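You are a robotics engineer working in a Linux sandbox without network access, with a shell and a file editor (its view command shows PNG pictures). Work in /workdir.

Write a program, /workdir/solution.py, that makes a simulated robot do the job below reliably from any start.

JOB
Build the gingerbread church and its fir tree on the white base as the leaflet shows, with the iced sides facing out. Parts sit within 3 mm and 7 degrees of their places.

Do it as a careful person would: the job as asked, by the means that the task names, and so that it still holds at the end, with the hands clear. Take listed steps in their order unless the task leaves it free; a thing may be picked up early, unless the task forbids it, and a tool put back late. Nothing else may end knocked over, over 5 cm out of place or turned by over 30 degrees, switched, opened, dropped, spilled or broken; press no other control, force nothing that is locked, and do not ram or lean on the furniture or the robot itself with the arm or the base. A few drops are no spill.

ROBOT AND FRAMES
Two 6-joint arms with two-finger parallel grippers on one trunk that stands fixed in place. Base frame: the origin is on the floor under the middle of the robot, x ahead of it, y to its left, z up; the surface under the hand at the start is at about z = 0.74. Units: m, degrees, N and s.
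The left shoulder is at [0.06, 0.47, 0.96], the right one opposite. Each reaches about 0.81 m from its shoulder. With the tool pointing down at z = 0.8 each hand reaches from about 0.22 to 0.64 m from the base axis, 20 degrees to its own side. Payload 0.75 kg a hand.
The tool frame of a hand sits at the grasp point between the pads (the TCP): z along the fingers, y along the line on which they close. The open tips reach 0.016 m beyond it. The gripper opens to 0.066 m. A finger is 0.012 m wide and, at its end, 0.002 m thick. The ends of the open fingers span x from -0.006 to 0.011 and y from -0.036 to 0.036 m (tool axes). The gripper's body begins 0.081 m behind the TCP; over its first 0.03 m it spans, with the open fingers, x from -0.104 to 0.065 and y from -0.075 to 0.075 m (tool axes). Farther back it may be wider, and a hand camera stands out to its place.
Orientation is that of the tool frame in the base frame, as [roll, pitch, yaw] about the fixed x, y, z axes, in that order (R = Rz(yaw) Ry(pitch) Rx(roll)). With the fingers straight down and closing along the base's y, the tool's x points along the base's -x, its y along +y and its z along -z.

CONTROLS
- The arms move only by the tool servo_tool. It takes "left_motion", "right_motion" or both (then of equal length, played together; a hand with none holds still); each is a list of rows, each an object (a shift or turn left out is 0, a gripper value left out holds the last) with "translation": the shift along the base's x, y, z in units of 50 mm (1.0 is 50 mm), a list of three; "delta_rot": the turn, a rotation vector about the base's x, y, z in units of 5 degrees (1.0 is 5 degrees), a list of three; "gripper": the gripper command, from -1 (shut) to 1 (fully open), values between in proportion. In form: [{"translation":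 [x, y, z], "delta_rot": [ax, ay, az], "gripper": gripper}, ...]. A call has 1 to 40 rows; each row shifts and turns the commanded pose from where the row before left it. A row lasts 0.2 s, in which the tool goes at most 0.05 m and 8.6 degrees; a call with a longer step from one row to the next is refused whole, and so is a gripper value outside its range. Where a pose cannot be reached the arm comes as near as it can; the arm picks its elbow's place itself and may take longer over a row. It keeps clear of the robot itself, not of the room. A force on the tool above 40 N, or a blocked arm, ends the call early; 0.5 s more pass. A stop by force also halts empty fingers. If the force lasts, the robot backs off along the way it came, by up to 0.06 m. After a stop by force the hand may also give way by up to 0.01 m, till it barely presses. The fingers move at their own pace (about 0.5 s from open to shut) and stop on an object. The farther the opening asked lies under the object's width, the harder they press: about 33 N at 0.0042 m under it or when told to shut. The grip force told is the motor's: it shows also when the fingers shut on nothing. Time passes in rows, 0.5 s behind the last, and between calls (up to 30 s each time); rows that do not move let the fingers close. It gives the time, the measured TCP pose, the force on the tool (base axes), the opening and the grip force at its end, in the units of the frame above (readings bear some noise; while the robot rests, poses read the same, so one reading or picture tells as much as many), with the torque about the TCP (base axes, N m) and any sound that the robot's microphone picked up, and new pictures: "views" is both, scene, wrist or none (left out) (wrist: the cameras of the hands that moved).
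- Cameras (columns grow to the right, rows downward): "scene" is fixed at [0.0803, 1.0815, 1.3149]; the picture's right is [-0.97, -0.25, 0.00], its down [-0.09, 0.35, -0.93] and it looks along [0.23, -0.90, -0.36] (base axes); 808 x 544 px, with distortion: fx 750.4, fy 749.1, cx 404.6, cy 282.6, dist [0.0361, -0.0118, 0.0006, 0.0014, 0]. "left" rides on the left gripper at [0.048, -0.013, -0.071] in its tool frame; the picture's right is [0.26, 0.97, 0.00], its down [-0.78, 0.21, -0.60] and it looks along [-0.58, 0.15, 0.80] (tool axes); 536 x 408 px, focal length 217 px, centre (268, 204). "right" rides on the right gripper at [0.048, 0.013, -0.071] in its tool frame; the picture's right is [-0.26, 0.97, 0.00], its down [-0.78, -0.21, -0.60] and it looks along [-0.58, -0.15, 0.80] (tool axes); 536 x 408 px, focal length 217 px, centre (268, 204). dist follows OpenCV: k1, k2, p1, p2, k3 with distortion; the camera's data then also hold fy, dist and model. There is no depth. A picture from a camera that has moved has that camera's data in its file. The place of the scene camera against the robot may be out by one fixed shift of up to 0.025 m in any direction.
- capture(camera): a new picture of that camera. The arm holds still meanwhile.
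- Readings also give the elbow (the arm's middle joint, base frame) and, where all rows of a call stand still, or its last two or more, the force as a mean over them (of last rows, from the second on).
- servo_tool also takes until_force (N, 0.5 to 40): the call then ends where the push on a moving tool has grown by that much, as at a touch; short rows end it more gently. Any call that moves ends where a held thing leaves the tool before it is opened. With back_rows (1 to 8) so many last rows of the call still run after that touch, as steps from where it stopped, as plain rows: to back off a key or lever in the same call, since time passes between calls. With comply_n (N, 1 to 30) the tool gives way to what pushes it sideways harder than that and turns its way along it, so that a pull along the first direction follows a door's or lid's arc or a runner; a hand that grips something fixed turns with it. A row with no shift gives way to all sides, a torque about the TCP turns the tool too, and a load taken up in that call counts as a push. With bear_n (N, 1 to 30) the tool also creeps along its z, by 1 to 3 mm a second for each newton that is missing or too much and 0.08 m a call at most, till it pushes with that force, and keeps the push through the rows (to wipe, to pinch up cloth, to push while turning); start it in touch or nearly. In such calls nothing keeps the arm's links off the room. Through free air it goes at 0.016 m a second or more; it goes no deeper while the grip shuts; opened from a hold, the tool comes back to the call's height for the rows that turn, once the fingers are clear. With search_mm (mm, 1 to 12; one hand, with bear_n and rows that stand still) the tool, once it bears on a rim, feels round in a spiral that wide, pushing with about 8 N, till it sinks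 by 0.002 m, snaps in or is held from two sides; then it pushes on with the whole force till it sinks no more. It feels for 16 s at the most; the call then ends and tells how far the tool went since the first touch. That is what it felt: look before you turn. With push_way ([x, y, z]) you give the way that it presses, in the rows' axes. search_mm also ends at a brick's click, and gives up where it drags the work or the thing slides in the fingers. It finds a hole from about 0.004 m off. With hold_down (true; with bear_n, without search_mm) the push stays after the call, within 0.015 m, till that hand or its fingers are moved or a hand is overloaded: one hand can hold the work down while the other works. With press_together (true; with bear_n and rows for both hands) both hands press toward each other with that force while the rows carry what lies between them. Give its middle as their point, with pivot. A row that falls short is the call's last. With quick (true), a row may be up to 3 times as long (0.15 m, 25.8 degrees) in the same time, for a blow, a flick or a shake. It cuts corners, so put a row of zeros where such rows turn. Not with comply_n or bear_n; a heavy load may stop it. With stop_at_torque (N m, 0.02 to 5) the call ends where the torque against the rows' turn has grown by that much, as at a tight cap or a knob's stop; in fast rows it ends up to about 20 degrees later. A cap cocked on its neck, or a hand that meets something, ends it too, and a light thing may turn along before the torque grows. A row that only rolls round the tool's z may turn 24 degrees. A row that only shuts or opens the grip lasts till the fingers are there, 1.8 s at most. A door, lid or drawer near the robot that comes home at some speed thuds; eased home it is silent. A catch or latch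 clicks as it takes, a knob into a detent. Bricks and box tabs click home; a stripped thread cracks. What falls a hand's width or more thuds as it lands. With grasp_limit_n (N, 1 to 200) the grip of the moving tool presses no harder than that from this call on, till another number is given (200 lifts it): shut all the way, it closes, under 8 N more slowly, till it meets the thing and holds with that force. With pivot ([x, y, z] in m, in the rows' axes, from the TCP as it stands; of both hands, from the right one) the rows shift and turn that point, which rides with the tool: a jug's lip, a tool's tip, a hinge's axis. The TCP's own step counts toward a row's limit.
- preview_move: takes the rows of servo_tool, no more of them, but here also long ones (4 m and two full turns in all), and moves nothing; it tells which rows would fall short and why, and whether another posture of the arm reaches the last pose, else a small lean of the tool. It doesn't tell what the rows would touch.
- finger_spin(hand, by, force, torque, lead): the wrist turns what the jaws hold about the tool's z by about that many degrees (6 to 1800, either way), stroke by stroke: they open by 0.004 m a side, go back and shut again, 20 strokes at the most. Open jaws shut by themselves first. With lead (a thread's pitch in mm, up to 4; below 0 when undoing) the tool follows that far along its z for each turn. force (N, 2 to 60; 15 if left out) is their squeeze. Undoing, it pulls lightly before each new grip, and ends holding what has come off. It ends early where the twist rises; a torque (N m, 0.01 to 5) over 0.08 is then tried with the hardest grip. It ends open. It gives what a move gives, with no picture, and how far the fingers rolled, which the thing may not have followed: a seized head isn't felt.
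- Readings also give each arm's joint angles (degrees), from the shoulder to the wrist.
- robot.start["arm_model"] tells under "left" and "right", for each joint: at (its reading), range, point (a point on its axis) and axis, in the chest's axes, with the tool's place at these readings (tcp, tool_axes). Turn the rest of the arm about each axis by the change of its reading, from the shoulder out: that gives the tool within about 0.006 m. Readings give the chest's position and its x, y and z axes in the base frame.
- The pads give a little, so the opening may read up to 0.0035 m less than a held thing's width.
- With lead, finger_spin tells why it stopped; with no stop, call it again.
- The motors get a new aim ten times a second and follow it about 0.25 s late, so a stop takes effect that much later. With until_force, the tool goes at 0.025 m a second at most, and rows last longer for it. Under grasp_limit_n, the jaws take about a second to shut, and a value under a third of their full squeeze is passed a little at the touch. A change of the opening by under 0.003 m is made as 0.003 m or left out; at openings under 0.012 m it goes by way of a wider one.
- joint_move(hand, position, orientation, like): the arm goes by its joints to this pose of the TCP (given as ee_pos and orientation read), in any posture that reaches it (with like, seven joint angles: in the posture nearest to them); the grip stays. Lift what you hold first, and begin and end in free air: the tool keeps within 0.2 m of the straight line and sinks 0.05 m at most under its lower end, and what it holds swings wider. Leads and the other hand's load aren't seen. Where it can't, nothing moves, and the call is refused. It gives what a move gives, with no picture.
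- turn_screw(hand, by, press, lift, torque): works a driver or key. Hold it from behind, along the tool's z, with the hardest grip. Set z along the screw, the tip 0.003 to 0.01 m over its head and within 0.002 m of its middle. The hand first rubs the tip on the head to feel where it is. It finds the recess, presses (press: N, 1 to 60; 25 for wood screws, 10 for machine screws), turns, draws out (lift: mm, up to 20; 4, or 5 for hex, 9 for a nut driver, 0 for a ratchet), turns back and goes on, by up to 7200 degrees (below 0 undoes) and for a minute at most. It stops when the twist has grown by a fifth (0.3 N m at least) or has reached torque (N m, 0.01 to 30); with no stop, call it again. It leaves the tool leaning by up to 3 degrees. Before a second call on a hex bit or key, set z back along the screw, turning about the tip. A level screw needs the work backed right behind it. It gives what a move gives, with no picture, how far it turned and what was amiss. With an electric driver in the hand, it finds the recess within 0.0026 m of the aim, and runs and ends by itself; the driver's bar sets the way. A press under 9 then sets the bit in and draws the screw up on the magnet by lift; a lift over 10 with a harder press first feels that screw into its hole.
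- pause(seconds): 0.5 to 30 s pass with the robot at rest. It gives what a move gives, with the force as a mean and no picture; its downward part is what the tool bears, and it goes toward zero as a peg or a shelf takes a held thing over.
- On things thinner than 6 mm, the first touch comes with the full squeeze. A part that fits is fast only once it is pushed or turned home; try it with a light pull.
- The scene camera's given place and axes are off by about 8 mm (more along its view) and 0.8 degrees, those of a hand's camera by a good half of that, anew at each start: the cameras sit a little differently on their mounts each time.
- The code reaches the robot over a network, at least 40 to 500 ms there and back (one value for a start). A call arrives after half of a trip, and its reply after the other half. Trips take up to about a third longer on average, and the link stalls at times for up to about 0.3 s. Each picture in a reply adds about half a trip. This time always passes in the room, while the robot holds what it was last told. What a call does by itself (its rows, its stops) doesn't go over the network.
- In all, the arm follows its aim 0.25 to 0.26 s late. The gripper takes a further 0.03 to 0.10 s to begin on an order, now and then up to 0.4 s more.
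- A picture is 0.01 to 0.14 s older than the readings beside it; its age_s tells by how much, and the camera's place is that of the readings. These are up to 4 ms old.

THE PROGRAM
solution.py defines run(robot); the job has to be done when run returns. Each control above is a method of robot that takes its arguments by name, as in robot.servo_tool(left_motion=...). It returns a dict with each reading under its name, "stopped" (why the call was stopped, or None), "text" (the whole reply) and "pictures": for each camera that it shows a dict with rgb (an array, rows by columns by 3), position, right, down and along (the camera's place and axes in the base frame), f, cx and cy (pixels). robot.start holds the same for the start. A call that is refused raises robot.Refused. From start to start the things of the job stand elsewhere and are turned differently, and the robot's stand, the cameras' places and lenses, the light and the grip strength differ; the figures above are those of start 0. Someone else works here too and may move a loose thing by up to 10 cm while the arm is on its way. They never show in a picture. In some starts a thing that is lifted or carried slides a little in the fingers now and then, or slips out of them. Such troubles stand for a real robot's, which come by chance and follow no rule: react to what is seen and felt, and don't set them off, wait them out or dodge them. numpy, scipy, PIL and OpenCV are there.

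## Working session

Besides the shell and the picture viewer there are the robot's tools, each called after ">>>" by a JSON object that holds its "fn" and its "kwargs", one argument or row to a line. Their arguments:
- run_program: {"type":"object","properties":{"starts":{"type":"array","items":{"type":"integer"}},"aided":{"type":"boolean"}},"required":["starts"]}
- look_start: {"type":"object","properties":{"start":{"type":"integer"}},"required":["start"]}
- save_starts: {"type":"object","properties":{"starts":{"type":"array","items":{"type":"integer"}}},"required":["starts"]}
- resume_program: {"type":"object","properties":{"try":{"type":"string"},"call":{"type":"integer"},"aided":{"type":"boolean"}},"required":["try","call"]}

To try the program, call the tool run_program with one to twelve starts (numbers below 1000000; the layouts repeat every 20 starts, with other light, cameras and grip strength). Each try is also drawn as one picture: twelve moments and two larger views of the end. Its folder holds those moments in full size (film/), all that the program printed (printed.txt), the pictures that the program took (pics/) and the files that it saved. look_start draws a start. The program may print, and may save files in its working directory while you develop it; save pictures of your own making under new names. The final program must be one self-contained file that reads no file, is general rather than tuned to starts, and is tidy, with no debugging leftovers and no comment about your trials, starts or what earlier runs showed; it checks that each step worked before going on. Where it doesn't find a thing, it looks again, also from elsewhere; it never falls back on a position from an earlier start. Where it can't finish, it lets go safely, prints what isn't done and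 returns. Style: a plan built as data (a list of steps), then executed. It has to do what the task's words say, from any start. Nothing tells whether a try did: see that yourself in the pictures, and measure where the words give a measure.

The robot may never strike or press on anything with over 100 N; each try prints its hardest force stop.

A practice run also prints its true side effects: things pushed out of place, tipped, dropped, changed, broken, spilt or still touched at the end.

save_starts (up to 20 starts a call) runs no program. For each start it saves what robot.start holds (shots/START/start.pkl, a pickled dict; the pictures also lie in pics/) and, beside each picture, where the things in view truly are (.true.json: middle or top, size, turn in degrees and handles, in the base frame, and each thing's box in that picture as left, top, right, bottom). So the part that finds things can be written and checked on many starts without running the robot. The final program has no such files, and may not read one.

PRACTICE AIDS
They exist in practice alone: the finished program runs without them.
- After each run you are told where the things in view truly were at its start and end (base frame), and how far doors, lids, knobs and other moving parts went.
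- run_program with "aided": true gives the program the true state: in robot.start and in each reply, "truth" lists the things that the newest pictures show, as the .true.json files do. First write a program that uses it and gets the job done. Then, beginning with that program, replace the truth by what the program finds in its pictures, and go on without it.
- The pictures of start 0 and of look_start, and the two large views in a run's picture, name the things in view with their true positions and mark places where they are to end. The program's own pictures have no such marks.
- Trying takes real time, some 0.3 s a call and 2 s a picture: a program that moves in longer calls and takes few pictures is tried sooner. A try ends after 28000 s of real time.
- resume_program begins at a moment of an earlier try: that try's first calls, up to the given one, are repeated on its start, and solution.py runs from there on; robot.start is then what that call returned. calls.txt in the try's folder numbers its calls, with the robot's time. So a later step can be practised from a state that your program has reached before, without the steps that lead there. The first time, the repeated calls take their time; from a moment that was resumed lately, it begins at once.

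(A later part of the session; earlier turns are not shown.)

```bash
cd /workdir && cat src/e_shapes.py src/f_kin.py src/h_arm.py
```

```text
from d_match import *  # DEV

# ---------------------------------------------------------------- the shapes of the kit
# A standing part's frame is at the middle of its lower edge: x along it, z up, the icing towards -y.

BROWN, WHITE, TEAL, WOOD = (150, 85, 45), (215, 213, 205), (90, 125, 120), (180, 155, 112)
RED, GREEN, YELLOW, BLUE = (175, 30, 35), (40, 115, 50), (190, 150, 20), (40, 85, 160)
CHOCOLATE, SHADOW, FIR = (58, 42, 38), (130, 128, 122), (58, 102, 58)
THICK, SLOT, TAB = 7.7, 8.7, 12.0  # a plate's thickness, a slot's width, a tab's height
BASE_TOP = 18.0
FLOOR = BASE_TOP - TAB


def rectangle(width, height, x=0.0, y=0.0):
    return np.array([[-1, -1], [1, -1], [1, 1], [-1, 1]]) * [width / 2, height / 2] + [x, y]


def circle(radius, x=0.0, y=0.0):
    angles = np.arange(16) * np.pi / 8
    return np.c_[np.cos(angles), np.sin(angles)] * radius + [x, y]


def mirrored(*half):
    half = np.array(half, float)
    return np.vstack([half, (half[half[:, 0] > 0] * [-1, 1])[::-1]])


def arch(half, sill, spring, tip, x=0.0):
    return mirrored((half, sill), (half, spring), (0.74 * half, 0.44 * spring + 0.56 * tip), (0, tip)) + [x, 0]


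def tabbed(tab, *rest):
    return mirrored((tab / 2, 0), (tab / 2, TAB), (rest[0][0], TAB), *rest)


def inset(loop, by):
    runs = np.roll(loop, -1, 0) - loop
    inward = runs[:, ::-1] * [-1, 1] / np.linalg.norm(runs, axis=1)[:, None]
    before = np.roll(inward, 1, 0)
    return loop + by * (inward + before) / np.maximum(1 + (inward * before).sum(1), 0.4)[:, None]


def lifted(loop, z):
    return np.c_[loop, np.full(len(loop), z)]


def band(lower, upper, colour, rounded=False):
    corners = zip(lower, np.roll(lower, -1, 0), np.roll(upper, -1, 0), upper)
    return [Face([quad], colour, rounded) for quad in corners]


def slab(outline, bottom, top, colour, side=None, pockets=(), floor=0.0, inside=None):
    faces = [Face([lifted(outline, top)] + [lifted(p[::-1], top) for p in pockets], colour),
             Face([lifted(outline[::-1], bottom)], colour)]
    faces += band(lifted(outline, bottom), lifted(outline, top), side or colour)
    for pocket in pockets:
        faces += band(lifted(pocket[::-1], floor), lifted(pocket[::-1], top), inside)
        faces.append(Face([lifted(pocket, floor)], inside))
    return faces


def lathed(profile, colour):
    rings = [lifted(circle(radius), z) for radius, z in profile]
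    ends = [Face([rings[-1]], colour, True), Face([rings[0][::-1]], colour, True)]
    return [face for lower, upper in zip(rings, rings[1:]) for face in band(lower, upper, colour, True)] + ends


def piping(loop, z, height):
    """A line of white icing along a loop."""
    outer, inner = inset(loop, -0.65), inset(loop, 0.65)[::-1]
    sides = [band(lifted(edge, z), lifted(edge, z + height), WHITE) for edge in (outer, inner)]
    return [Face([lifted(outer, z + height), lifted(inner, z + height)], WHITE, True), *sides[0], *sides[1]]


def moved(faces, frame):
    return [Face([apply(frame, loop) for loop in f.loops], f.colour, f.rounded) for f in faces]


def plate(outline, border=None, windows=(), green_above=None, both_sides=False):
    half = THICK / 2
    lines = ([] if border is None else [border]) + [loop for loop, _ in windows]
    patches = windows if green_above is None else [(inset(outline[outline[:, 1] >= green_above], 0.8), FIR)]
    icing = [face for loop in lines for face in piping(loop, half, 0.25 if both_sides else 0.7)]
    icing += [Face([lifted(loop, half + 0.3)], colour) for loop, colour in patches]
    if both_sides:
        icing += moved(icing, pose(rotation=ry(np.pi)))
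    return moved(slab(outline, -half, half, BROWN) + icing, pose(rotation=rx(np.pi / 2)))


def wall(width, height, tab, *windows):
    border = mirrored((width / 2 - 2.9, 15.5), (width / 2 - 2.9, height - 2.5))
    return plate(tabbed(tab, (width / 2, height)), border, windows)


def lattice(z):
    """The roof's border and its crossing lines of icing."""
    faces = piping(rectangle(138, 58), z, 1.1)
    for middle, slope in product(np.arange(-84, 85, 28), (-1, 1)):
        low, high = np.clip([middle - 29, middle + 29], -69, 69)
        bead = slab(rectangle((high - low) * np.sqrt(2), 1.3), 0, 1.1, WHITE)
        faces += moved(bead[0:5:2], at((low + high) / 2, slope * ((low + high) / 2 - middle), z, 45 * slope))
    return faces


def upright(*bands):
    """Boxes (middle, half size) around a plate, from (half width, bottom, top)."""
    return [((0, 0, (low + high) / 2), (half, 4.5, (high - low) / 2)) for half, low, high in bands]


class Shape:
    """How a thing looks, the boxes that enclose it, the stand that it comes on, and if it has a front."""

    def __init__(self, name, faces, boxes, stand=None, raised=0.0, sided=False):
        self.name, self.mesh, self.boxes = name, Mesh(faces), np.array(boxes, float)
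        self.stand, self.raised, self.sided = stand, raised, sided
        self.size = np.maximum(np.ptp(self.mesh.tails, axis=0), 1)
        self.middle = self.mesh.tails.min(0) + self.size / 2


def holder(tab, height=TAB):
    faces = slab(rectangle(tab + 13.8, 28), 0, height, WOOD, (125, 115, 80),
                 [rectangle(tab + 1.2, SLOT)], 0.1, (80, 62, 40))
    return Shape("holder", faces, [((0, 0, height / 2), (tab / 2 + 7, 14, height / 2))])


NAVE, TOWER, TREE = 58.0, -50.0, (-112.0, -45.0)  # where they stand on the base
BASE_SLOTS = [rectangle(SLOT, 31.1, *TREE)] + [slot for k in (-1, 1) for slot in (
    rectangle(SLOT, 57.1, NAVE + 61 * k), rectangle(81.1, SLOT, NAVE, 41 * k),
    rectangle(SLOT, 25.1, TOWER + 23 * k), rectangle(37.1, SLOT, TOWER, 26 * k))]

MAT = Shape("mat", [Face([lifted(rectangle(1400, 2000), 0)], TEAL)], [((0, 0, -50), (700, 1000, 50))])
BASE = Shape(
    "base",
    slab(rectangle(300, 170), 0, BASE_TOP, WHITE, (150, 160, 155), BASE_SLOTS, FLOOR, SHADOW)
    + [Face([lifted(circle(6.1, TOWER, -43 - 15 * k), BASE_TOP + 0.5)], colour)
       for k, colour in enumerate((RED, GREEN, RED))],
    [((0, 0, 9), (150, 85, 9))], sided=True)
GABLE = Shape(
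    "gable wall",
    plate(tabbed(56, (44.9, 50.8), (59.2, 58), (65.8, 67.4), (60.2, 70), (54.8, 64.8), (0, 104)),
          mirrored((42.1, 15.5), (42.1, 70.9), (0, 100.4)),
          [(circle(12, 0, 76.6), RED)] + [(arch(8, 24.5, 41, 54.5, x), GREEN) for x in (-18, 18)]),
    upright((28, 0, 12), (45, 12, 78), (66, 52, 70), (30, 78, 90), (13, 90, 102)), holder(56), sided=True)
LONG_WALL = Shape(
    "long wall",
    wall(112, 70, 80, *[(arch(9, 25.4, 43.1, 58.4, x), colour) for x, colour in ((-33, RED), (0, YELLOW), (33, BLUE))]),
    upright((40, 0, 12), (56, 12, 70)), holder(80), sided=True)
NARROW_WALL = Shape(
    "narrow tower wall",
    wall(42, 127, 24, (arch(8.1, 90.5, 104.4, 117.6), YELLOW), (arch(4.9, 37.5, 57, 65.4), BLUE)),
    upright((12, 0, 12), (21, 12, 127)), holder(24), sided=True)
WIDE_WALL = Shape(
    "wide tower wall",
    wall(54, 127, 36, (arch(8.1, 90.5, 104.4, 117.6), YELLOW), (circle(6.5, 0, 75.7), RED),
         (arch(13, 17.5, 38.5, 60.5), CHOCOLATE)),
    upright((18, 0, 12), (27, 12, 127)), holder(36), sided=True)
ROOF = Shape(
    "roof",
    slab(rectangle(146, 66), 0, 8, BROWN) + lattice(8)
    + lathed([(10.4, 8), (9.8, 18), (8, 23), (3.8, 25)], RED),
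    [((0, 0, 4), (73, 33, 4)), ((0, 0, 16), (8, 8, 9))])
STICK = Shape(
    "peppermint stick",
    moved(lathed([(5, -65), (5, 65)], WHITE), pose(rotation=ry(np.pi / 2))),
    [((0, 0, 0), (65, 4.5, 4.5))],
    Shape("cradle", [face for x in (-45, 45) for face in slab(rectangle(10, 30, x), 0, 12.7, WOOD, (125, 115, 80))],
          [((x, 0, 6.5), (5, 15, 6.5)) for x in (-45, 45)]), raised=13.0)
LID = Shape(
    "tower lid",
    slab(rectangle(57.5, 63.5), 7, 15, BROWN, None, [rectangle(SLOT, 21.1)], 7, (105, 60, 38))
    + piping(rectangle(55.4, 61.4), 15, 0.5) + slab(rectangle(36, 42), 0, 7, BROWN),
    [((0, 0, 11), (29, 32, 4)), ((0, 0, 3.5), (18, 21, 3.5))])
TREE_FOOT = Shape(
    "fir tree foot",
    plate(mirrored((15, 0), (15, 12), (29, 12), (15.5, 33.5), (23.6, 33.5), (12.4, 55), (4.7, 55), (4.7, 34.5)),
          green_above=TAB, both_sides=True),
    upright((15, 0, 12), (29, 12, 22), (23, 22, 42), (17, 42, 55)), holder(30))
TREE_TOP = Shape(
    "fir tree top",
    plate(mirrored((4.7, 23.5), (4.7, 0), (29, 0), (15.5, 21.5), (23.6, 21.5), (12.2, 43.5), (17.6, 43.5), (0, 74)),
          green_above=0, both_sides=True),
    upright((29, 0, 10), (23, 10, 30), (17, 30, 54), (9, 54, 74)), holder(58))
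SPIRE_FOOT = Shape(
    "spire foot",
    plate(mirrored((10, 0), (10, 7.5), (25, 7.5), (12.3, 57.5), (4.6, 57.5), (4.6, 32.6)),
          mirrored((22.4, 10), (10.9, 56), (6.3, 56), (6.3, 31.2)), both_sides=True),
    upright((10, 0, 7.5), (25, 7.5, 30), (19, 30, 57.5)), holder(20, 7.5))
SPIRE_TOP = Shape(
    "spire top",
    plate(mirrored((4.5, 26.6), (4.5, 0), (25, 0), (3.9, 81.2), (3.9, 92.3), (11.8, 92.3), (11.8, 100),
                   (3.9, 100), (3.9, 109)),
          mirrored((6.4, 27.6), (6.4, 2), (22.5, 2), (2, 82), (2, 94.3), (9.9, 94.3), (9.9, 98.4),
                   (2, 98.4), (2, 107.1)), both_sides=True),
    upright((25, 0, 25), (19, 25, 55), (12, 55, 109)), holder(50))
from e_shapes import *  # DEV

# ---------------------------------------------------------------- the robot's own geometry

SIDE = {"left": 1, "right": -1}
UPPER_ARM, FOREARM, HAND = np.array([60.0, 0, 300]), 300.0, 199.7
CRANK = np.arctan2(UPPER_ARM[0], UPPER_ARM[2])
LOWEST, HIGHEST = np.array([-150, -95, 30, -150, 16, -168]) * DEG, np.array([150, 66, 160, 150, 120, 168]) * DEG
DOWN = np.diag([-1.0, 1.0, -1.0])
WIDEST = 66.0
FINGER = np.array([(0.1, 16), (8.3, 16), (19.4, -32), (24.7, -42.3), (27.3, -46.8), (27.3, -49.5), (25.7, -53),
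                   (18, -70), (-10, -70), (-25, -54)])  # its outline in the tool's x and z


def shoulder(hand):
    return np.array([60.0, 470.0 * SIDE[hand], 960.0])


def camera_mount(hand):
    s = SIDE[hand]
    axes = [[0.2555 * s, 0.9668, 0], [-0.776, 0.205 * s, -0.5966], [-0.5768, 0.1525 * s, 0.8025]]
    return pose((48, -12.8 * s, -71.2), orthonormal(axes))


def chain(hand, q):
    """For joint angles (one set or many): the tool's pose, and a point and direction of each axis."""
    q = np.moveaxis(np.asarray(q, float), -1, 0)
    waist = rz(q[0])
    upper = waist @ ry(q[1])
    fore = upper @ ry(q[2] - np.pi / 2)
    rolled = fore @ rx(q[3])
    last = rolled @ ry(q[4]) @ rx(q[5])
    elbow = shoulder(hand) + upper @ UPPER_ARM
    root, wrist = np.broadcast_to(shoulder(hand), elbow.shape), elbow + FOREARM * fore[..., 0]
    axes = [waist[..., 2], waist[..., 1], waist[..., 1], fore[..., 0], rolled[..., 1], last[..., 0]]
    tool = pose(wrist + HAND * last[..., 0], last @ ry(np.pi / 2))
    return tool, np.stack([root, root, elbow, wrist, wrist, wrist], -2), np.stack(axes, -2)


def joints(hand, tool):
    """The joint angles for tool poses; out of reach, the elbow comes out straight."""
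    wrist = tool[..., :3, 3] - HAND * tool[..., :3, 2] - shoulder(hand)
    out, upper = np.hypot(wrist[..., 0], wrist[..., 1]), norm(UPPER_ARM)
    bend = np.arccos(np.clip(((wrist ** 2).sum(-1) - upper ** 2 - FOREARM ** 2) / (2 * upper * FOREARM), -1, 1))
    waist = np.arctan2(wrist[..., 1], wrist[..., 0])
    lean = np.arctan2(out, wrist[..., 2]) - np.arctan2(FOREARM * np.sin(bend), upper + FOREARM * np.cos(bend))
    rest = ry(np.pi / 2 - lean - bend) @ rz(-waist) @ tool[..., :3, :3] @ ry(-np.pi / 2)
    return np.stack([waist, lean - CRANK, bend + CRANK, np.arctan2(rest[..., 1, 0], -rest[..., 2, 0]),
                     np.arccos(np.clip(rest[..., 0, 0], -1, 1)), np.arctan2(rest[..., 0, 1], rest[..., 0, 2])], -1)


def leeway(q):
    """Degrees that the tightest joint has left; negative where the pose is not to be used."""
    return np.minimum(q - LOWEST, HIGHEST - q).min(-1) / DEG


def gravity_torques(hand, q):
    """Roughly what each joint bears of the arm's weight, in N m."""
    tool, points, axes = chain(hand, q)
    root, elbow, wrist = (points[..., k, :] for k in (1, 2, 3))
    links = ((root + elbow) / 2, 2), ((elbow + wrist) / 2, 3), (wrist + 85 * tool[..., :3, 2], 6)
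    return sum((axes * np.cross(centre[..., None, :] - points, -0.008 * UP)).sum(-1) * (np.arange(6) < carried)
               for centre, carried in links)


def finger_sides(opening):
    """The outlines of the inner and the outer side of both fingers, in the tool's frame."""
    back = 16 - FINGER[:, 1]
    sides = [np.c_[FINGER[:, 0], opening / 2 + y, FINGER[:, 1]] for y in (0.1 * back, 2 + 0.39 * np.minimum(back, 72))]
    return np.array([[side * [1, sign, 1] for side in sides] for sign in (1, -1)])


def hand_balls(opening):
    """Balls (x, y, z, radius) that stand for the fingers, the gripper's body and its cameras."""
    balls = [(48, 0, -82, 28), (-55, 0, -115, 30), (-88, 0, -115, 32), (0, 0, -135, 36), (0, 0, -175, 36)]
    balls += [(x, y, -88, 20) for x in (-12, 20) for y in (-57, -28, 0, 28, 57)]
    for back in (0, 5, 11, 18, 26, 36, 48, 62):
        xs = np.linspace(-0.36 * back, 8.3 + 0.23 * back + 5 * (back > 50), 2 + back // 14)
        for x, y, sign in product(xs, (0.1 * back, 2 + 0.39 * back), (-1, 1)):
            balls.append((x, sign * (opening / 2 + y), 16 - back, 0.03 * back))
    return np.array(balls, float)


def hand_mask(lens, camera, opening):
    """Which pixels a hand covers, for a camera given in its tool's frame."""
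    mask = np.zeros((lens.height, lens.width), np.uint8)
    for inner, outer in apply(inv(camera), finger_sides(opening)):
        for polygon in [inner, outer, *np.stack([inner, np.roll(inner, 1, 0), np.roll(outer, 1, 0), outer], 1)]:
            polygon = lens.project(clip_near(polygon))
            if len(polygon):
                cv2.fillPoly(mask, [np.rint(np.clip(polygon, -2e4, 2e4)).astype(np.int32)], 1)
    if norm(camera[:3, 3] - camera_mount("left")[:3, 3]) > 45:
        for *middle, radius in hand_balls(opening):
            near = apply(inv(camera), middle)
            if near[2] > radius > 10:
                cv2.circle(mask, lens.project(near).astype(int).tolist(), int(lens.f * radius / near[2]), 1, -1)
    return mask


def seat_of_camera(hand, lens, rgb, opening):
    """The camera's pose on the hand, from where the dark fingers show in its picture."""
    light = np.log(np.clip(rgb.max(2), 25, 130).astype(np.float32))
    shares = np.linspace(0, 1, 12)[:, None]
    tails, runs = [], []
    for inner, outer in finger_sides(opening):
        for a, b, length in ((outer[1], outer[2], 0.7), (inner[0], inner[-1], 0.9), (inner[0], inner[1], 1.0)):
            tails.append(a + (b - a) * length * shares)
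            runs.append(np.tile((b - a) / norm(b - a), (len(shares), 1)))
    tails, runs, camera = np.vstack(tails), np.vstack(runs), camera_mount(hand)
    here, ahead = (lens.project(apply(inv(camera), points)) for points in (tails, tails + runs))
    outward = (ahead - here)[:, ::-1] * [-1, 1] / np.linalg.norm(ahead - here, axis=1)[:, None]
    outward *= np.repeat([-1, 1, -1, 1, -1, 1], len(shares))[:, None]
    for step, count, blur in ((1.5, 8, 3.0), (0.5, 4, 1.5), (0.15, 4, 0.8)):
        shifts = np.array(list(product(range(-count, count + 1), repeat=3))) * step
        pixels = lens.project(apply(inv(camera), tails - shifts[:, None]))
        soft = cv2.GaussianBlur(light, (0, 0), blur)
        outside, inside = (cv2.remap(soft, (pixels + k * blur * outward).astype(np.float32), None, cv2.INTER_LINEAR,
                                     borderMode=cv2.BORDER_REPLICATE) for k in (1, -1))
        camera = shifted(camera, shifts[np.argmax((outside - inside).sum(1))])
    return camera
from g_world import *  # DEV

# ---------------------------------------------------------------- driving an arm

STICTION = np.array([0.14, 0.82, 0.3, 0.03, 0.05, 0.0]) * DEG  # how far each joint's aim has to lead it
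SAG = np.array([0, -0.175, -0.07, -0.6, -0.5, 0]) * DEG  # and how much farther for each N m that it bears
PAD = np.array([4.0, 0.0, 10.0])  # the middle of the fingers' hold, in the tool's frame
EMPTY = 1.5  # newtons of squeeze under which the fingers hold nothing


class Trouble(Exception):
    """A step did not come out as it should."""


class Lost(Trouble):
    """A thing is not where it was believed to be."""

    def __init__(self, thing, how):
        super().__init__(f"the {thing.name} {how}")
        self.thing = thing


def between(path, shift=30.0, turn=6.0):
    """Joint angles along a path, in steps of at most so many millimetres and degrees."""
    out = []
    for a, b in zip(path, path[1:]):
        tools = chain("left", np.linspace(a, b, 7))[0]
        far = np.linalg.norm(np.diff(tools[:, :3], axis=0), axis=1).sum(0)
        count = int(max(far[3] / shift, norm(far[:3]) / np.sqrt(2) / (turn * DEG))) + 1
        out += list(np.linspace(a, b, count + 1)[1:])
    return np.array(out).reshape(-1, 6)


def play_of(thing):
    """How a thing can move by itself: between the fingers, over the mat, or in its socket."""
    if isinstance(thing.parent, Arm):
        return Play(inv(thing.local) @ pose(PAD), spread((3, 0.5, 3), (2, 8, 2)), spread((18, 0, 18), (0, 25, 0)))
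    if thing.parent.shape is MAT:
        return Play(thing.level(), spread((15, 15, 0), (0, 0, 10)), spread((40, 40, 0), (0, 0, 30)))
    return Play(pose(thing.shape.boxes[0, 0]), spread(4, 6), spread(8, 8))


class Arm(ArmModel):
    def __init__(self, robot, world, hand):
        super().__init__(world, hand)
        self.robot, self.other, self.view = robot, None, None
        self.held, self.grip, self.failed = None, None, []  # failed: the grips of attempts that went wrong
        self.read(robot.start)
        self.halt()

    def halt(self):
        """Takes the arm to be at rest where it is."""
        self.wanted, self.lead = self.q, np.zeros(6)
        self.aim, self.unsure = self.q + SAG * gravity_torques(self.hand, self.q), 20.0  # the command, and its doubt

    def read(self, reply):
        self.reply = reply
        if self.hand in reply["pictures"]:
            self.view = View(reply["pictures"][self.hand])
            told = self.view.told @ inv(camera_mount(self.hand))
        else:
            turn = Rotation.from_euler("xyz", reply[self.hand + "_orientation"], degrees=True)
            told = pose(np.array(reply[self.hand + "_ee_pos"]) * 1000, turn.as_matrix())
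        self.moved_to(joints(self.hand, told))
        self.opening = reply[self.hand + "_grip_width"] * 1000
        self.squeeze = reply[self.hand + "_grip_force"]
        self.force = np.array(reply[self.hand + "_wrist_force"])

    def rows(self, path, pace):
        """Rows along a path of joint angles, eased at its ends, with each aim ahead of its joint by the stiction."""
        stops = [self.wanted, *between([self.wanted, *path], 44 * pace, 7.8 * min(1.0, 1.5 * pace))]
        if len(stops) > 2 and pace > 0.15:
            ending = np.outer([0.55, 0.85, 1], stops[-1] - stops[-2]) + stops[-2]
            stops = [stops[0], 0.6 * stops[0] + 0.4 * stops[1], *stops[1:-1], *ending]
        rows = []
        for q in stops[1:]:
            self.lead = np.clip(self.lead + 20 * (q - self.wanted), -STICTION, STICTION)
            last, self.wanted, self.aim = self.aim, q, q + self.lead + SAG * gravity_torques(self.hand, q)
            step = gap(*chain(self.hand, [self.aim, last])[0])
            count = int(max(norm(step[:3]) / 49.5, norm(step[3:]) / (8.5 * DEG))) + 1
            rows += [{"translation": (step[:3] / 50 / count).tolist(),
                      "delta_rot": (step[3:] / DEG / 5 / count).tolist()} for _ in range(count)]
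        return rows

    def move(self, path=(), opening=None, look=None, pace=1.0, rest=0, touching=False):
        """Follows a path of joint angles, then looks at a thing (or, with True, at whatever is there)."""
        self.unsure += 0.1 + np.abs(np.diff([self.wanted, *path], axis=0)).sum(0).max() / (6 * DEG)
        rows = self.rows(path, pace) + [{} for _ in range(rest if len(path) else max(rest, 1))]
        if opening is not None:
            rows[0]["gripper"] = float(np.clip(2 * opening / WIDEST - 1, -1, 1))
        while rows:
            some, rows = rows[:40], rows[40:]
            views = "wrist" if look and not rows else "none"
            self.read(self.robot.servo_tool(**{self.hand + "_motion": some}, views=views))
            short = not rows and norm(gap(*chain(self.hand, [self.wanted, self.q])[0])[:3]) > 18
            stopped = short or self.reply["stopped"] or "commanded pose" in self.reply["text"]
            if stopped:
                note("STOP", short, self.reply["stopped"], self.reply["text"][:300])  # DEV
                self.halt()
            if self.held and self.squeeze < EMPTY:
                raise Lost(self.held, "slipped out of the fingers")
            if stopped:
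                raise Trouble(f"the {self.hand} arm was stopped")
        HOOK[1](self, len(path), pace, touching)  # DEV
        if len(path) and not touching:
            gain = self.unsure / (self.unsure + 1 + 6 * pace)
            self.aim, self.unsure = self.aim - gain * (self.wanted - self.q), (1 - gain) * self.unsure
        if not touching:
            self.wanted = self.q
        if look:
            self.study(self.held if look is True else look)

    def look(self, thing=True):
        self.move(look=thing, touching=True)

    def study(self, thing=None):
        """Fits the model to the newest picture of this hand's camera, allowing for the thing to have shifted."""
        self.other.read(self.reply)
        self.view.hide_hands(self.camera.pose, (self, self.other))
        self.world.explain(self.view, self, thing, thing and play_of(thing))
        if thing and isinstance(thing.parent, Arm):
            thing.unsettle(spread((0.15, 0.05, 0.15), (0.3, 0.3, 0.2)), play_of(thing).pivot)

    def straight(self, *tools):
        """Joint angles that lead the tool straight through these poses."""
        path, last = [], self.tool_at(self.wanted)
        for tool in tools:
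            step = gap(tool, last)
            count = int(max(norm(step[:3]) / 20, norm(step[3:]) / (6 * DEG))) + 1
            path += [pose(last[:3, 3] + step[:3] * k / count, rot(step[3:] * k / count) @ last[:3, :3])
                     for k in range(1, count + 1)]
            last = tool
        path = self.joints_for(np.array(path))
        if leeway(path).min() < -9 or np.abs(np.diff([self.wanted, *path], axis=0)).max() > 60 * DEG:
            raise Trouble(f"the {self.hand} hand cannot reach there")
        return path

    def settle(self, tool, within=0.7, tries=3):
        """Nudges the tool until its readings put it at the pose."""
        for _ in range(tries):
            off = gap(tool, self.pose)
            if norm(off[:3]) < within and norm(off[3:]) < within * DEG:
                return
            self.move(self.straight(tool), pace=0.1)
```

```bash
cd /workdir && cat src/g_world.py
```

```text
from f_kin import *  # DEV

# ---------------------------------------------------------------- what is believed about the room
# One Kalman filter holds the errors of both arms, of their cameras and of every thing's pose.


def adjoint(frame):
    """Carries a small shift and turn, given in a frame, over to the base frame."""
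    out = np.zeros((6, 6))
    out[:3, :3] = out[3:, 3:] = frame[:3, :3]
    out[:3, 3:] = np.cross(frame[:3, 3], frame[:3, :3].T).T
    return out


class Frame:
    """A pose that is estimated against a parent: another frame, an arm, or nothing."""

    def __init__(self, world, parent, local, doubt):
        self.world, self.parent, self.local = world, parent, local
        self.block = world.enrol(self, doubt)

    @property
    def pose(self):
        return self.local if self.parent is None else self.parent.pose @ self.local

    def motion(self):
        """How the frame moves with each of the filter's unknowns."""
        out = np.zeros((6, self.world.size)) if self.parent is None else self.parent.motion()
        out[:, self.block] += adjoint(self.pose)
        return out

    def correct(self, step):
        self.local = self.local @ twist(step[self.block])

    def attach(self, parent):
        """Ties the frame, where it is now, to a new parent."""
        world, place = self.world, self.pose
        change = np.eye(world.size)
        change[self.block] = adjoint(inv(place)) @ (self.motion() - parent.motion())
        world.covariance = change @ world.covariance @ change.T
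        world.loosen(self.block, spread(0.05, 0.05))
        self.parent, self.local = parent, inv(parent.pose) @ place

    def put(self, parent, place, doubt):
        """Forgets where the frame was and starts anew at the given place."""
        self.parent, self.local = parent, inv(parent.pose) @ place
        self.world.covariance[self.block, :] = self.world.covariance[:, self.block] = 0
        self.world.loosen(self.block, doubt)

    def unsettle(self, doubt, pivot=np.eye(4)):
        """Allows for a motion of this size about a pivot, which is given in the frame itself."""
        carry = adjoint(pivot) * doubt
        self.world.covariance[np.ix_(self.block, self.block)] += carry @ carry.T


class Thing(Frame):
    def __init__(self, world, shape, parent, local, doubt):
        super().__init__(world, parent, local, doubt)
        self.shape, self.name, self.mesh = shape, shape.name, shape.mesh
        self.edges, self.match = 0, 0.0  # in the last picture: edge points due, and the share found
        self.area, self.alike = 0, 0.0  # pixels due, and the share that had its colours
        self.placed, self.stand = False, None
        self.haunts = []  # once it has been lost: the poses at which it is likeliest to turn up

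    def level(self):
        """The room's axes at the thing's middle, in its own frame."""
        return pose(self.shape.middle, self.pose[:3, :3].T)


def bodies(things):
    return [(thing.mesh, thing.pose) for thing in things]


class ArmModel:
    """Where a tool truly is for given joint readings: each joint is offset and sags."""

    def __init__(self, world, hand):
        self.world, self.hand = world, hand
        self.q, self.opening, self.local = np.zeros(6), WIDEST, np.zeros(12)
        self.block = world.enrol(self, np.array([1, 1, 1, 2.5, 2.5, 4, 0.01, 0.1, 0.2, 0.6, 0.6, 0.01]) * DEG)
        self.camera = Frame(world, self, camera_mount(hand), spread(4, 0.4))

    def errors(self, q):
        return self.local[:6] + self.local[6:] * gravity_torques(self.hand, q)

    def tool_at(self, q):
        return chain(self.hand, q + self.errors(q))[0]

    def joints_for(self, tool):
        q = joints(self.hand, tool)
        return q - self.errors(q - self.local[:6])

    @property
    def pose(self):
        return self.tool_at(self.q)

    def motion(self):
        _, points, axes = chain(self.hand, self.q + self.errors(self.q))
        columns = np.c_[np.cross(points, axes), axes].T
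        out = np.zeros((6, self.world.size))
        out[:, self.block] = np.c_[columns, columns * gravity_torques(self.hand, self.q)]
        return out

    def correct(self, step):
        self.local = self.local + step[self.block]

    def moved_to(self, q):
        far = min(1.0, np.abs(q - self.q).max() / (40 * DEG))
        self.world.loosen(self.block[:6], np.array([0.06, 0.07, 0.09, 0.25, 0.25, 0.25]) * DEG * np.sqrt(far + 0.02))
        self.q = q


class View:
    """A picture, its lens and the pixels in it that tell nothing."""

    def __init__(self, picture):
        self.rgb = np.asarray(picture["rgb"])
        height, width = self.rgb.shape[:2]
        self.lens = Lens(picture["f"], picture["cx"] - 0.5, picture["cy"] - 0.5, width, height)
        self.told = pose(np.array(picture["position"]) * 1000,
                         orthonormal([picture[axis] for axis in ("right", "down", "along")]))
        self.hidden = np.zeros((height, width), bool)

    def cropped(self, pixels, margin):
        """The part of the view around these pixels (row, column), in whole blocks of eight."""
        top, left = np.maximum(pixels.min(0) - margin, 0) // 8 * 8
        bottom, right = np.minimum(pixels.max(0) + margin, self.hidden.shape) // 8 * 8
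        part = copy(self)
        part.rgb, part.hidden = self.rgb[top:bottom, left:right], self.hidden[top:bottom, left:right]
        part.lens = Lens(self.lens.f, *(self.lens.centre - (left, top)), right - left, bottom - top)
        return part

    def hide_hands(self, camera, arms):
        hands = np.max([hand_mask(self.lens, inv(arm.pose) @ camera, arm.opening) for arm in arms], 0)
        away = cv2.distanceTransform(1 - hands, cv2.DIST_L2, 3)
        soft = cv2.GaussianBlur(self.rgb, (3, 3), 0)
        black = ((soft.max(2) < 95) & (np.ptp(soft, axis=2) < 16) & (away < 25)).astype(np.uint8)
        black = cv2.dilate(cv2.erode(black, np.ones((11, 11), np.uint8)), np.ones((15, 15), np.uint8))
        self.hidden = (away < 3) | (black > 0)


# Passes of a fit: the picture's scale, the pixels searched, and the misses (full pixels) still heeded.
CLOSE = ((0.5, 4, 5, 1.5), (1.0, 3, 2.5, 0.8), (1.0, 2, 1.0, 0.6))
WIDE = ((0.25, 4, 12, 4), (0.5, 5, 8, 2), *CLOSE)
WIDER = ((0.125, 4, 25, 8), (0.125, 4, 16, 6), *WIDE)
SHAPE_DOUBT = np.r_[spread(0.12, 0.2), 0.3, 0.3, 0.3]  # how far a picture may mislead about a pose and three sizes


# How a thing may have moved about a pivot in its own frame: as a rule, and at most.
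Play = namedtuple("Play", "pivot near far")


def hunt_by_edges(view, camera, thing, play):
    """Yields the move within its play that lays a thing's edges on the picture's, if it clearly gains."""
    things, chance = thing.world.things, np.random.default_rng(0)
    found = Matches(view.rgb, view.hidden, view.lens, camera, bodies(things), 2, 0.5)
    own = np.nonzero(found.body == things.index(thing))[0][:160]
    if len(own) < 10:
        return
    steps, unmoved = chance.uniform(-1, 1, (3000, 6)) * play.far, found.likeness(own, inv(camera) @ [thing.pose])[0]
    steps[:1200, 3:] = 0
    for size in (0.12, 0.06, 0.03, 0):
        moves = play.pivot @ twist(steps) @ inv(play.pivot)
        scores = found.likeness(own, inv(camera) @ thing.pose @ moves)
        scores -= 0.02 * np.linalg.norm(steps / (play.far + 1e-9), axis=1)
        steps = np.repeat(steps[np.argsort(-scores)[:30]], 16, 0)
        steps[1:] += size * play.far * chance.normal(size=steps[1:].shape)
    if scores.max() > unmoved + 0.06:
        yield moves[scores.argmax()]


def hunt_by_colour(view, camera, thing, play):
    """Yields the move within its play that lays a thing over pixels of its own colours, if it clearly gains."""
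    lens, chance = view.lens.scaled(0.25), np.random.default_rng(0)
    rgb, hidden = (cv2.resize(image.astype(np.float32), (lens.width, lens.height), interpolation=cv2.INTER_AREA)
                   for image in (view.rgb, view.hidden))
    rest = Drawing(lens, camera, bodies(other for other in thing.world.things if other is not thing))
    seen = hue(balanced(rgb, rest.rgb, hidden == 0))
    taken = (np.linalg.norm(seen - hue(rest.rgb), axis=2) < ALIKE) & (rest.owner > 0)

    def worth(step):
        place = thing.pose @ play.pivot @ twist(step) @ inv(play.pivot)
        face_at, nearness, colours, _ = render(lens, camera, [(thing.mesh, place)])
        shown = (nearness > rest.nearness) & (hidden == 0)
        unlike = np.minimum(*[np.linalg.norm(seen[shown] - own, axis=1)
                              for own in (hue(colours)[face_at[shown]], hue(thing.mesh.colours[0]))])
        return np.where(unlike < ALIKE, 1 - taken[shown], -1).sum()

    best = np.zeros(6)
    unmoved = most = worth(best)
    for size in np.geomspace(0.6, 0.05, 70):
        step = np.clip(best + size * play.far * chance.normal(size=6) * (chance.random(6) < 0.7), -play.far, play.far)
        if (gained := worth(step)) > most:
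            best, most = step, gained
    if most - unmoved > 0.07 * abs(most) + 2:
        yield play.pivot @ twist(best) @ inv(play.pivot)


class World:
    def __init__(self):
        self.members, self.covariance = [], np.zeros((0, 0))
        self.things, self.missing = [], []  # those whose places are known, and those still to be found
        self.spots = []  # where to look to see the whole mat

    @property
    def size(self):
        return len(self.covariance)

    def enrol(self, member, doubt):
        block = np.arange(self.size, self.size + len(doubt))
        self.members.append(member)
        self.covariance = np.pad(self.covariance, (0, len(doubt)))
        self.loosen(block, doubt)
        return block

    def loosen(self, block, doubt):
        self.covariance[block, block] += np.square(doubt)

    def state(self):
        return self.covariance.copy(), [dict(vars(thing)) for thing in self.things], [m.local for m in self.members]

    def restore(self, state):
        self.covariance = state[0].copy()
        for thing, attributes in zip(self.things, state[1]):
            vars(thing).update(attributes)
        for member, local in zip(self.members, state[2]):
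            member.local = local

    def add(self, shape, parent, local, doubt):
        self.things.append(Thing(self, shape, parent, local, doubt))
        return self.things[-1]

    def jostle(self):
        """Allows for the work to have been nudged."""
        for thing in self.things:
            if thing.placed:
                thing.unsettle(spread((0.2, 0.2, 0), (0, 0, 0.08)) if thing.shape is BASE else spread(0.1, 0.3))

    def shift(self, step):
        for member in self.members:
            member.correct(step)

    def pin(self, frame, other, spot, wanted, doubt):
        """Takes it as measured that a frame has the wanted pose against another, judged at a spot of that other."""
        back = inv(other.pose @ spot)
        miss = untwist(back @ other.pose @ wanted @ inv(back @ frame.pose))
        link = adjoint(back) @ (frame.motion() - other.motion())
        gain = self.covariance @ link.T @ np.linalg.inv(link @ self.covariance @ link.T + np.diag(doubt ** 2))
        self.shift(gain @ miss)
        self.covariance = self.covariance - gain @ link @ self.covariance

    def evidence(self, view, camera, things, found, tolerance, trust):
        """Sums up what the matched edges say, as information about the filter's unknowns."""
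        eye, eye_motion = camera.pose, camera.motion()
        information, pull = np.zeros((self.size, self.size)), np.zeros(self.size)
        for number, thing in enumerate(things):
            own = found.body == number
            thing.edges, thing.match = int(own.sum()), 0.0
            thing.area, thing.alike = found.area[number], found.alike[number] / (found.area[number] + 1)
            if thing.edges < 6:
                continue
            points, across = apply(thing.pose, found.points[own]), found.across[own]
            near = apply(inv(eye), points)
            miss = ((found.seen[own] - view.lens.project(near)) * across).sum(1)
            weight = np.clip((found.score[own] - 0.55) / 0.3, 0, 1) / (1 + (miss / tolerance) ** 2) ** 2
            thing.match = float(np.mean(weight > 0.2))
            if thing.match < trust:
                continue
            slope = np.c_[across, -(across * near[:, :2]).sum(1) / near[:, 2]] * view.lens.f / near[:, 2:]
            slope, middle = slope @ eye[:3, :3].T, points.mean(0)
            stretch = (slope @ thing.pose[:3, :3]) * (found.points[own] - thing.shape.middle) / thing.shape.size
            rows = np.c_[slope, np.cross(points - middle, slope), stretch]
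            square = rows.T @ (rows * weight[:, None]) / tolerance ** 2
            cap = np.linalg.inv(np.eye(9) + square * SHAPE_DOUBT ** 2)
            link = adjoint(pose(-middle)) @ (thing.motion() - eye_motion)
            information += link.T @ (cap[:6] @ square[:, :6] @ link)
            pull += link.T @ (cap[:6] @ (rows.T @ (weight * miss))) / tolerance ** 2
        return information, pull

    def fit(self, view, camera, passes=CLOSE, things=None):
        """Adjusts all poses until the drawn edges lie on those in the picture."""
        things = self.things if things is None else things
        prior, total = np.linalg.inv(self.covariance), np.zeros(self.size)
        for scale, reach, first, last in passes:
            found = Matches(view.rgb, view.hidden, view.lens, camera.pose, bodies(things), reach, scale)
            for tolerance in np.geomspace(first, last, 4):
                information, pull = self.evidence(view, camera, things, found, tolerance, 0.25 * (reach <= 2))
                step = np.linalg.solve(prior + information, pull - prior @ total)
                self.shift(step)
                total += step
        covariance = np.linalg.inv(prior + information)
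        self.covariance = (covariance + covariance.T) / 2

    def agreement(self, without=None):
        """The share of the model's edges that the last fit found."""
        things = [thing for thing in self.things if thing is not without]
        return (sum(thing.match * thing.edges for thing in things) + 20) / (sum(thing.edges for thing in things) + 30)

    def explain(self, view, arm, loose=None, play=None):
        """Fits a hand's picture, searching as widely as it takes; an unexplained picture changes nothing.

        The loose thing counts as moved within its play if that explains the picture clearly better.
        """
        before, fits = self.state(), []
        for passes, slack in ((CLOSE, 0.0), (WIDE, 0.3), (WIDER, 1.0)):
            self.restore(before)
            self.loosen(arm.block[:6], slack * DEG)
            start = self.state()
            self.fit(view, arm.camera, passes)
            fits.append((self.agreement(loose) - 0.04 * len(fits), start, self.state()))
            if max(fit[0] for fit in fits) > 0.7 - 0.15 * len(fits):
                break
        agreement, start, fitted = max(fits, key=lambda fit: fit[0])
        self.restore(fitted if agreement > 0.22 else (before[0], fitted[1], before[2]))
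        self.said = [round(fit[0], 2) for fit in fits]  # DEV
        if not loose or loose.match > 0.8:
            return
        best, bar = self.state(), max(loose.match + 0.09, 0.27)
        steady = loose.local  # DEV
        self.said += [round(loose.match, 2)]  # DEV
        jumps = [jump for hunt in (hunt_by_edges, hunt_by_colour) for jump in hunt(view, arm.camera.pose, loose, play)]
        for jump in (np.eye(4), *jumps):
            self.restore(start)
            loose.local = loose.local @ jump
            loose.unsettle(play.near, play.pivot)
            self.fit(view, arm.camera, WIDE)
            self.said += [round(loose.match, 2)]  # DEV
            if loose.match > bar and self.agreement(loose) > max(agreement - 0.15, 0.22):
                best, bar = self.state(), loose.match + 0.03
                self.said += ["TAKEN", untwist(inv(steady @ play.pivot) @ loose.local @ play.pivot)]  # DEV
        self.restore(best)
```

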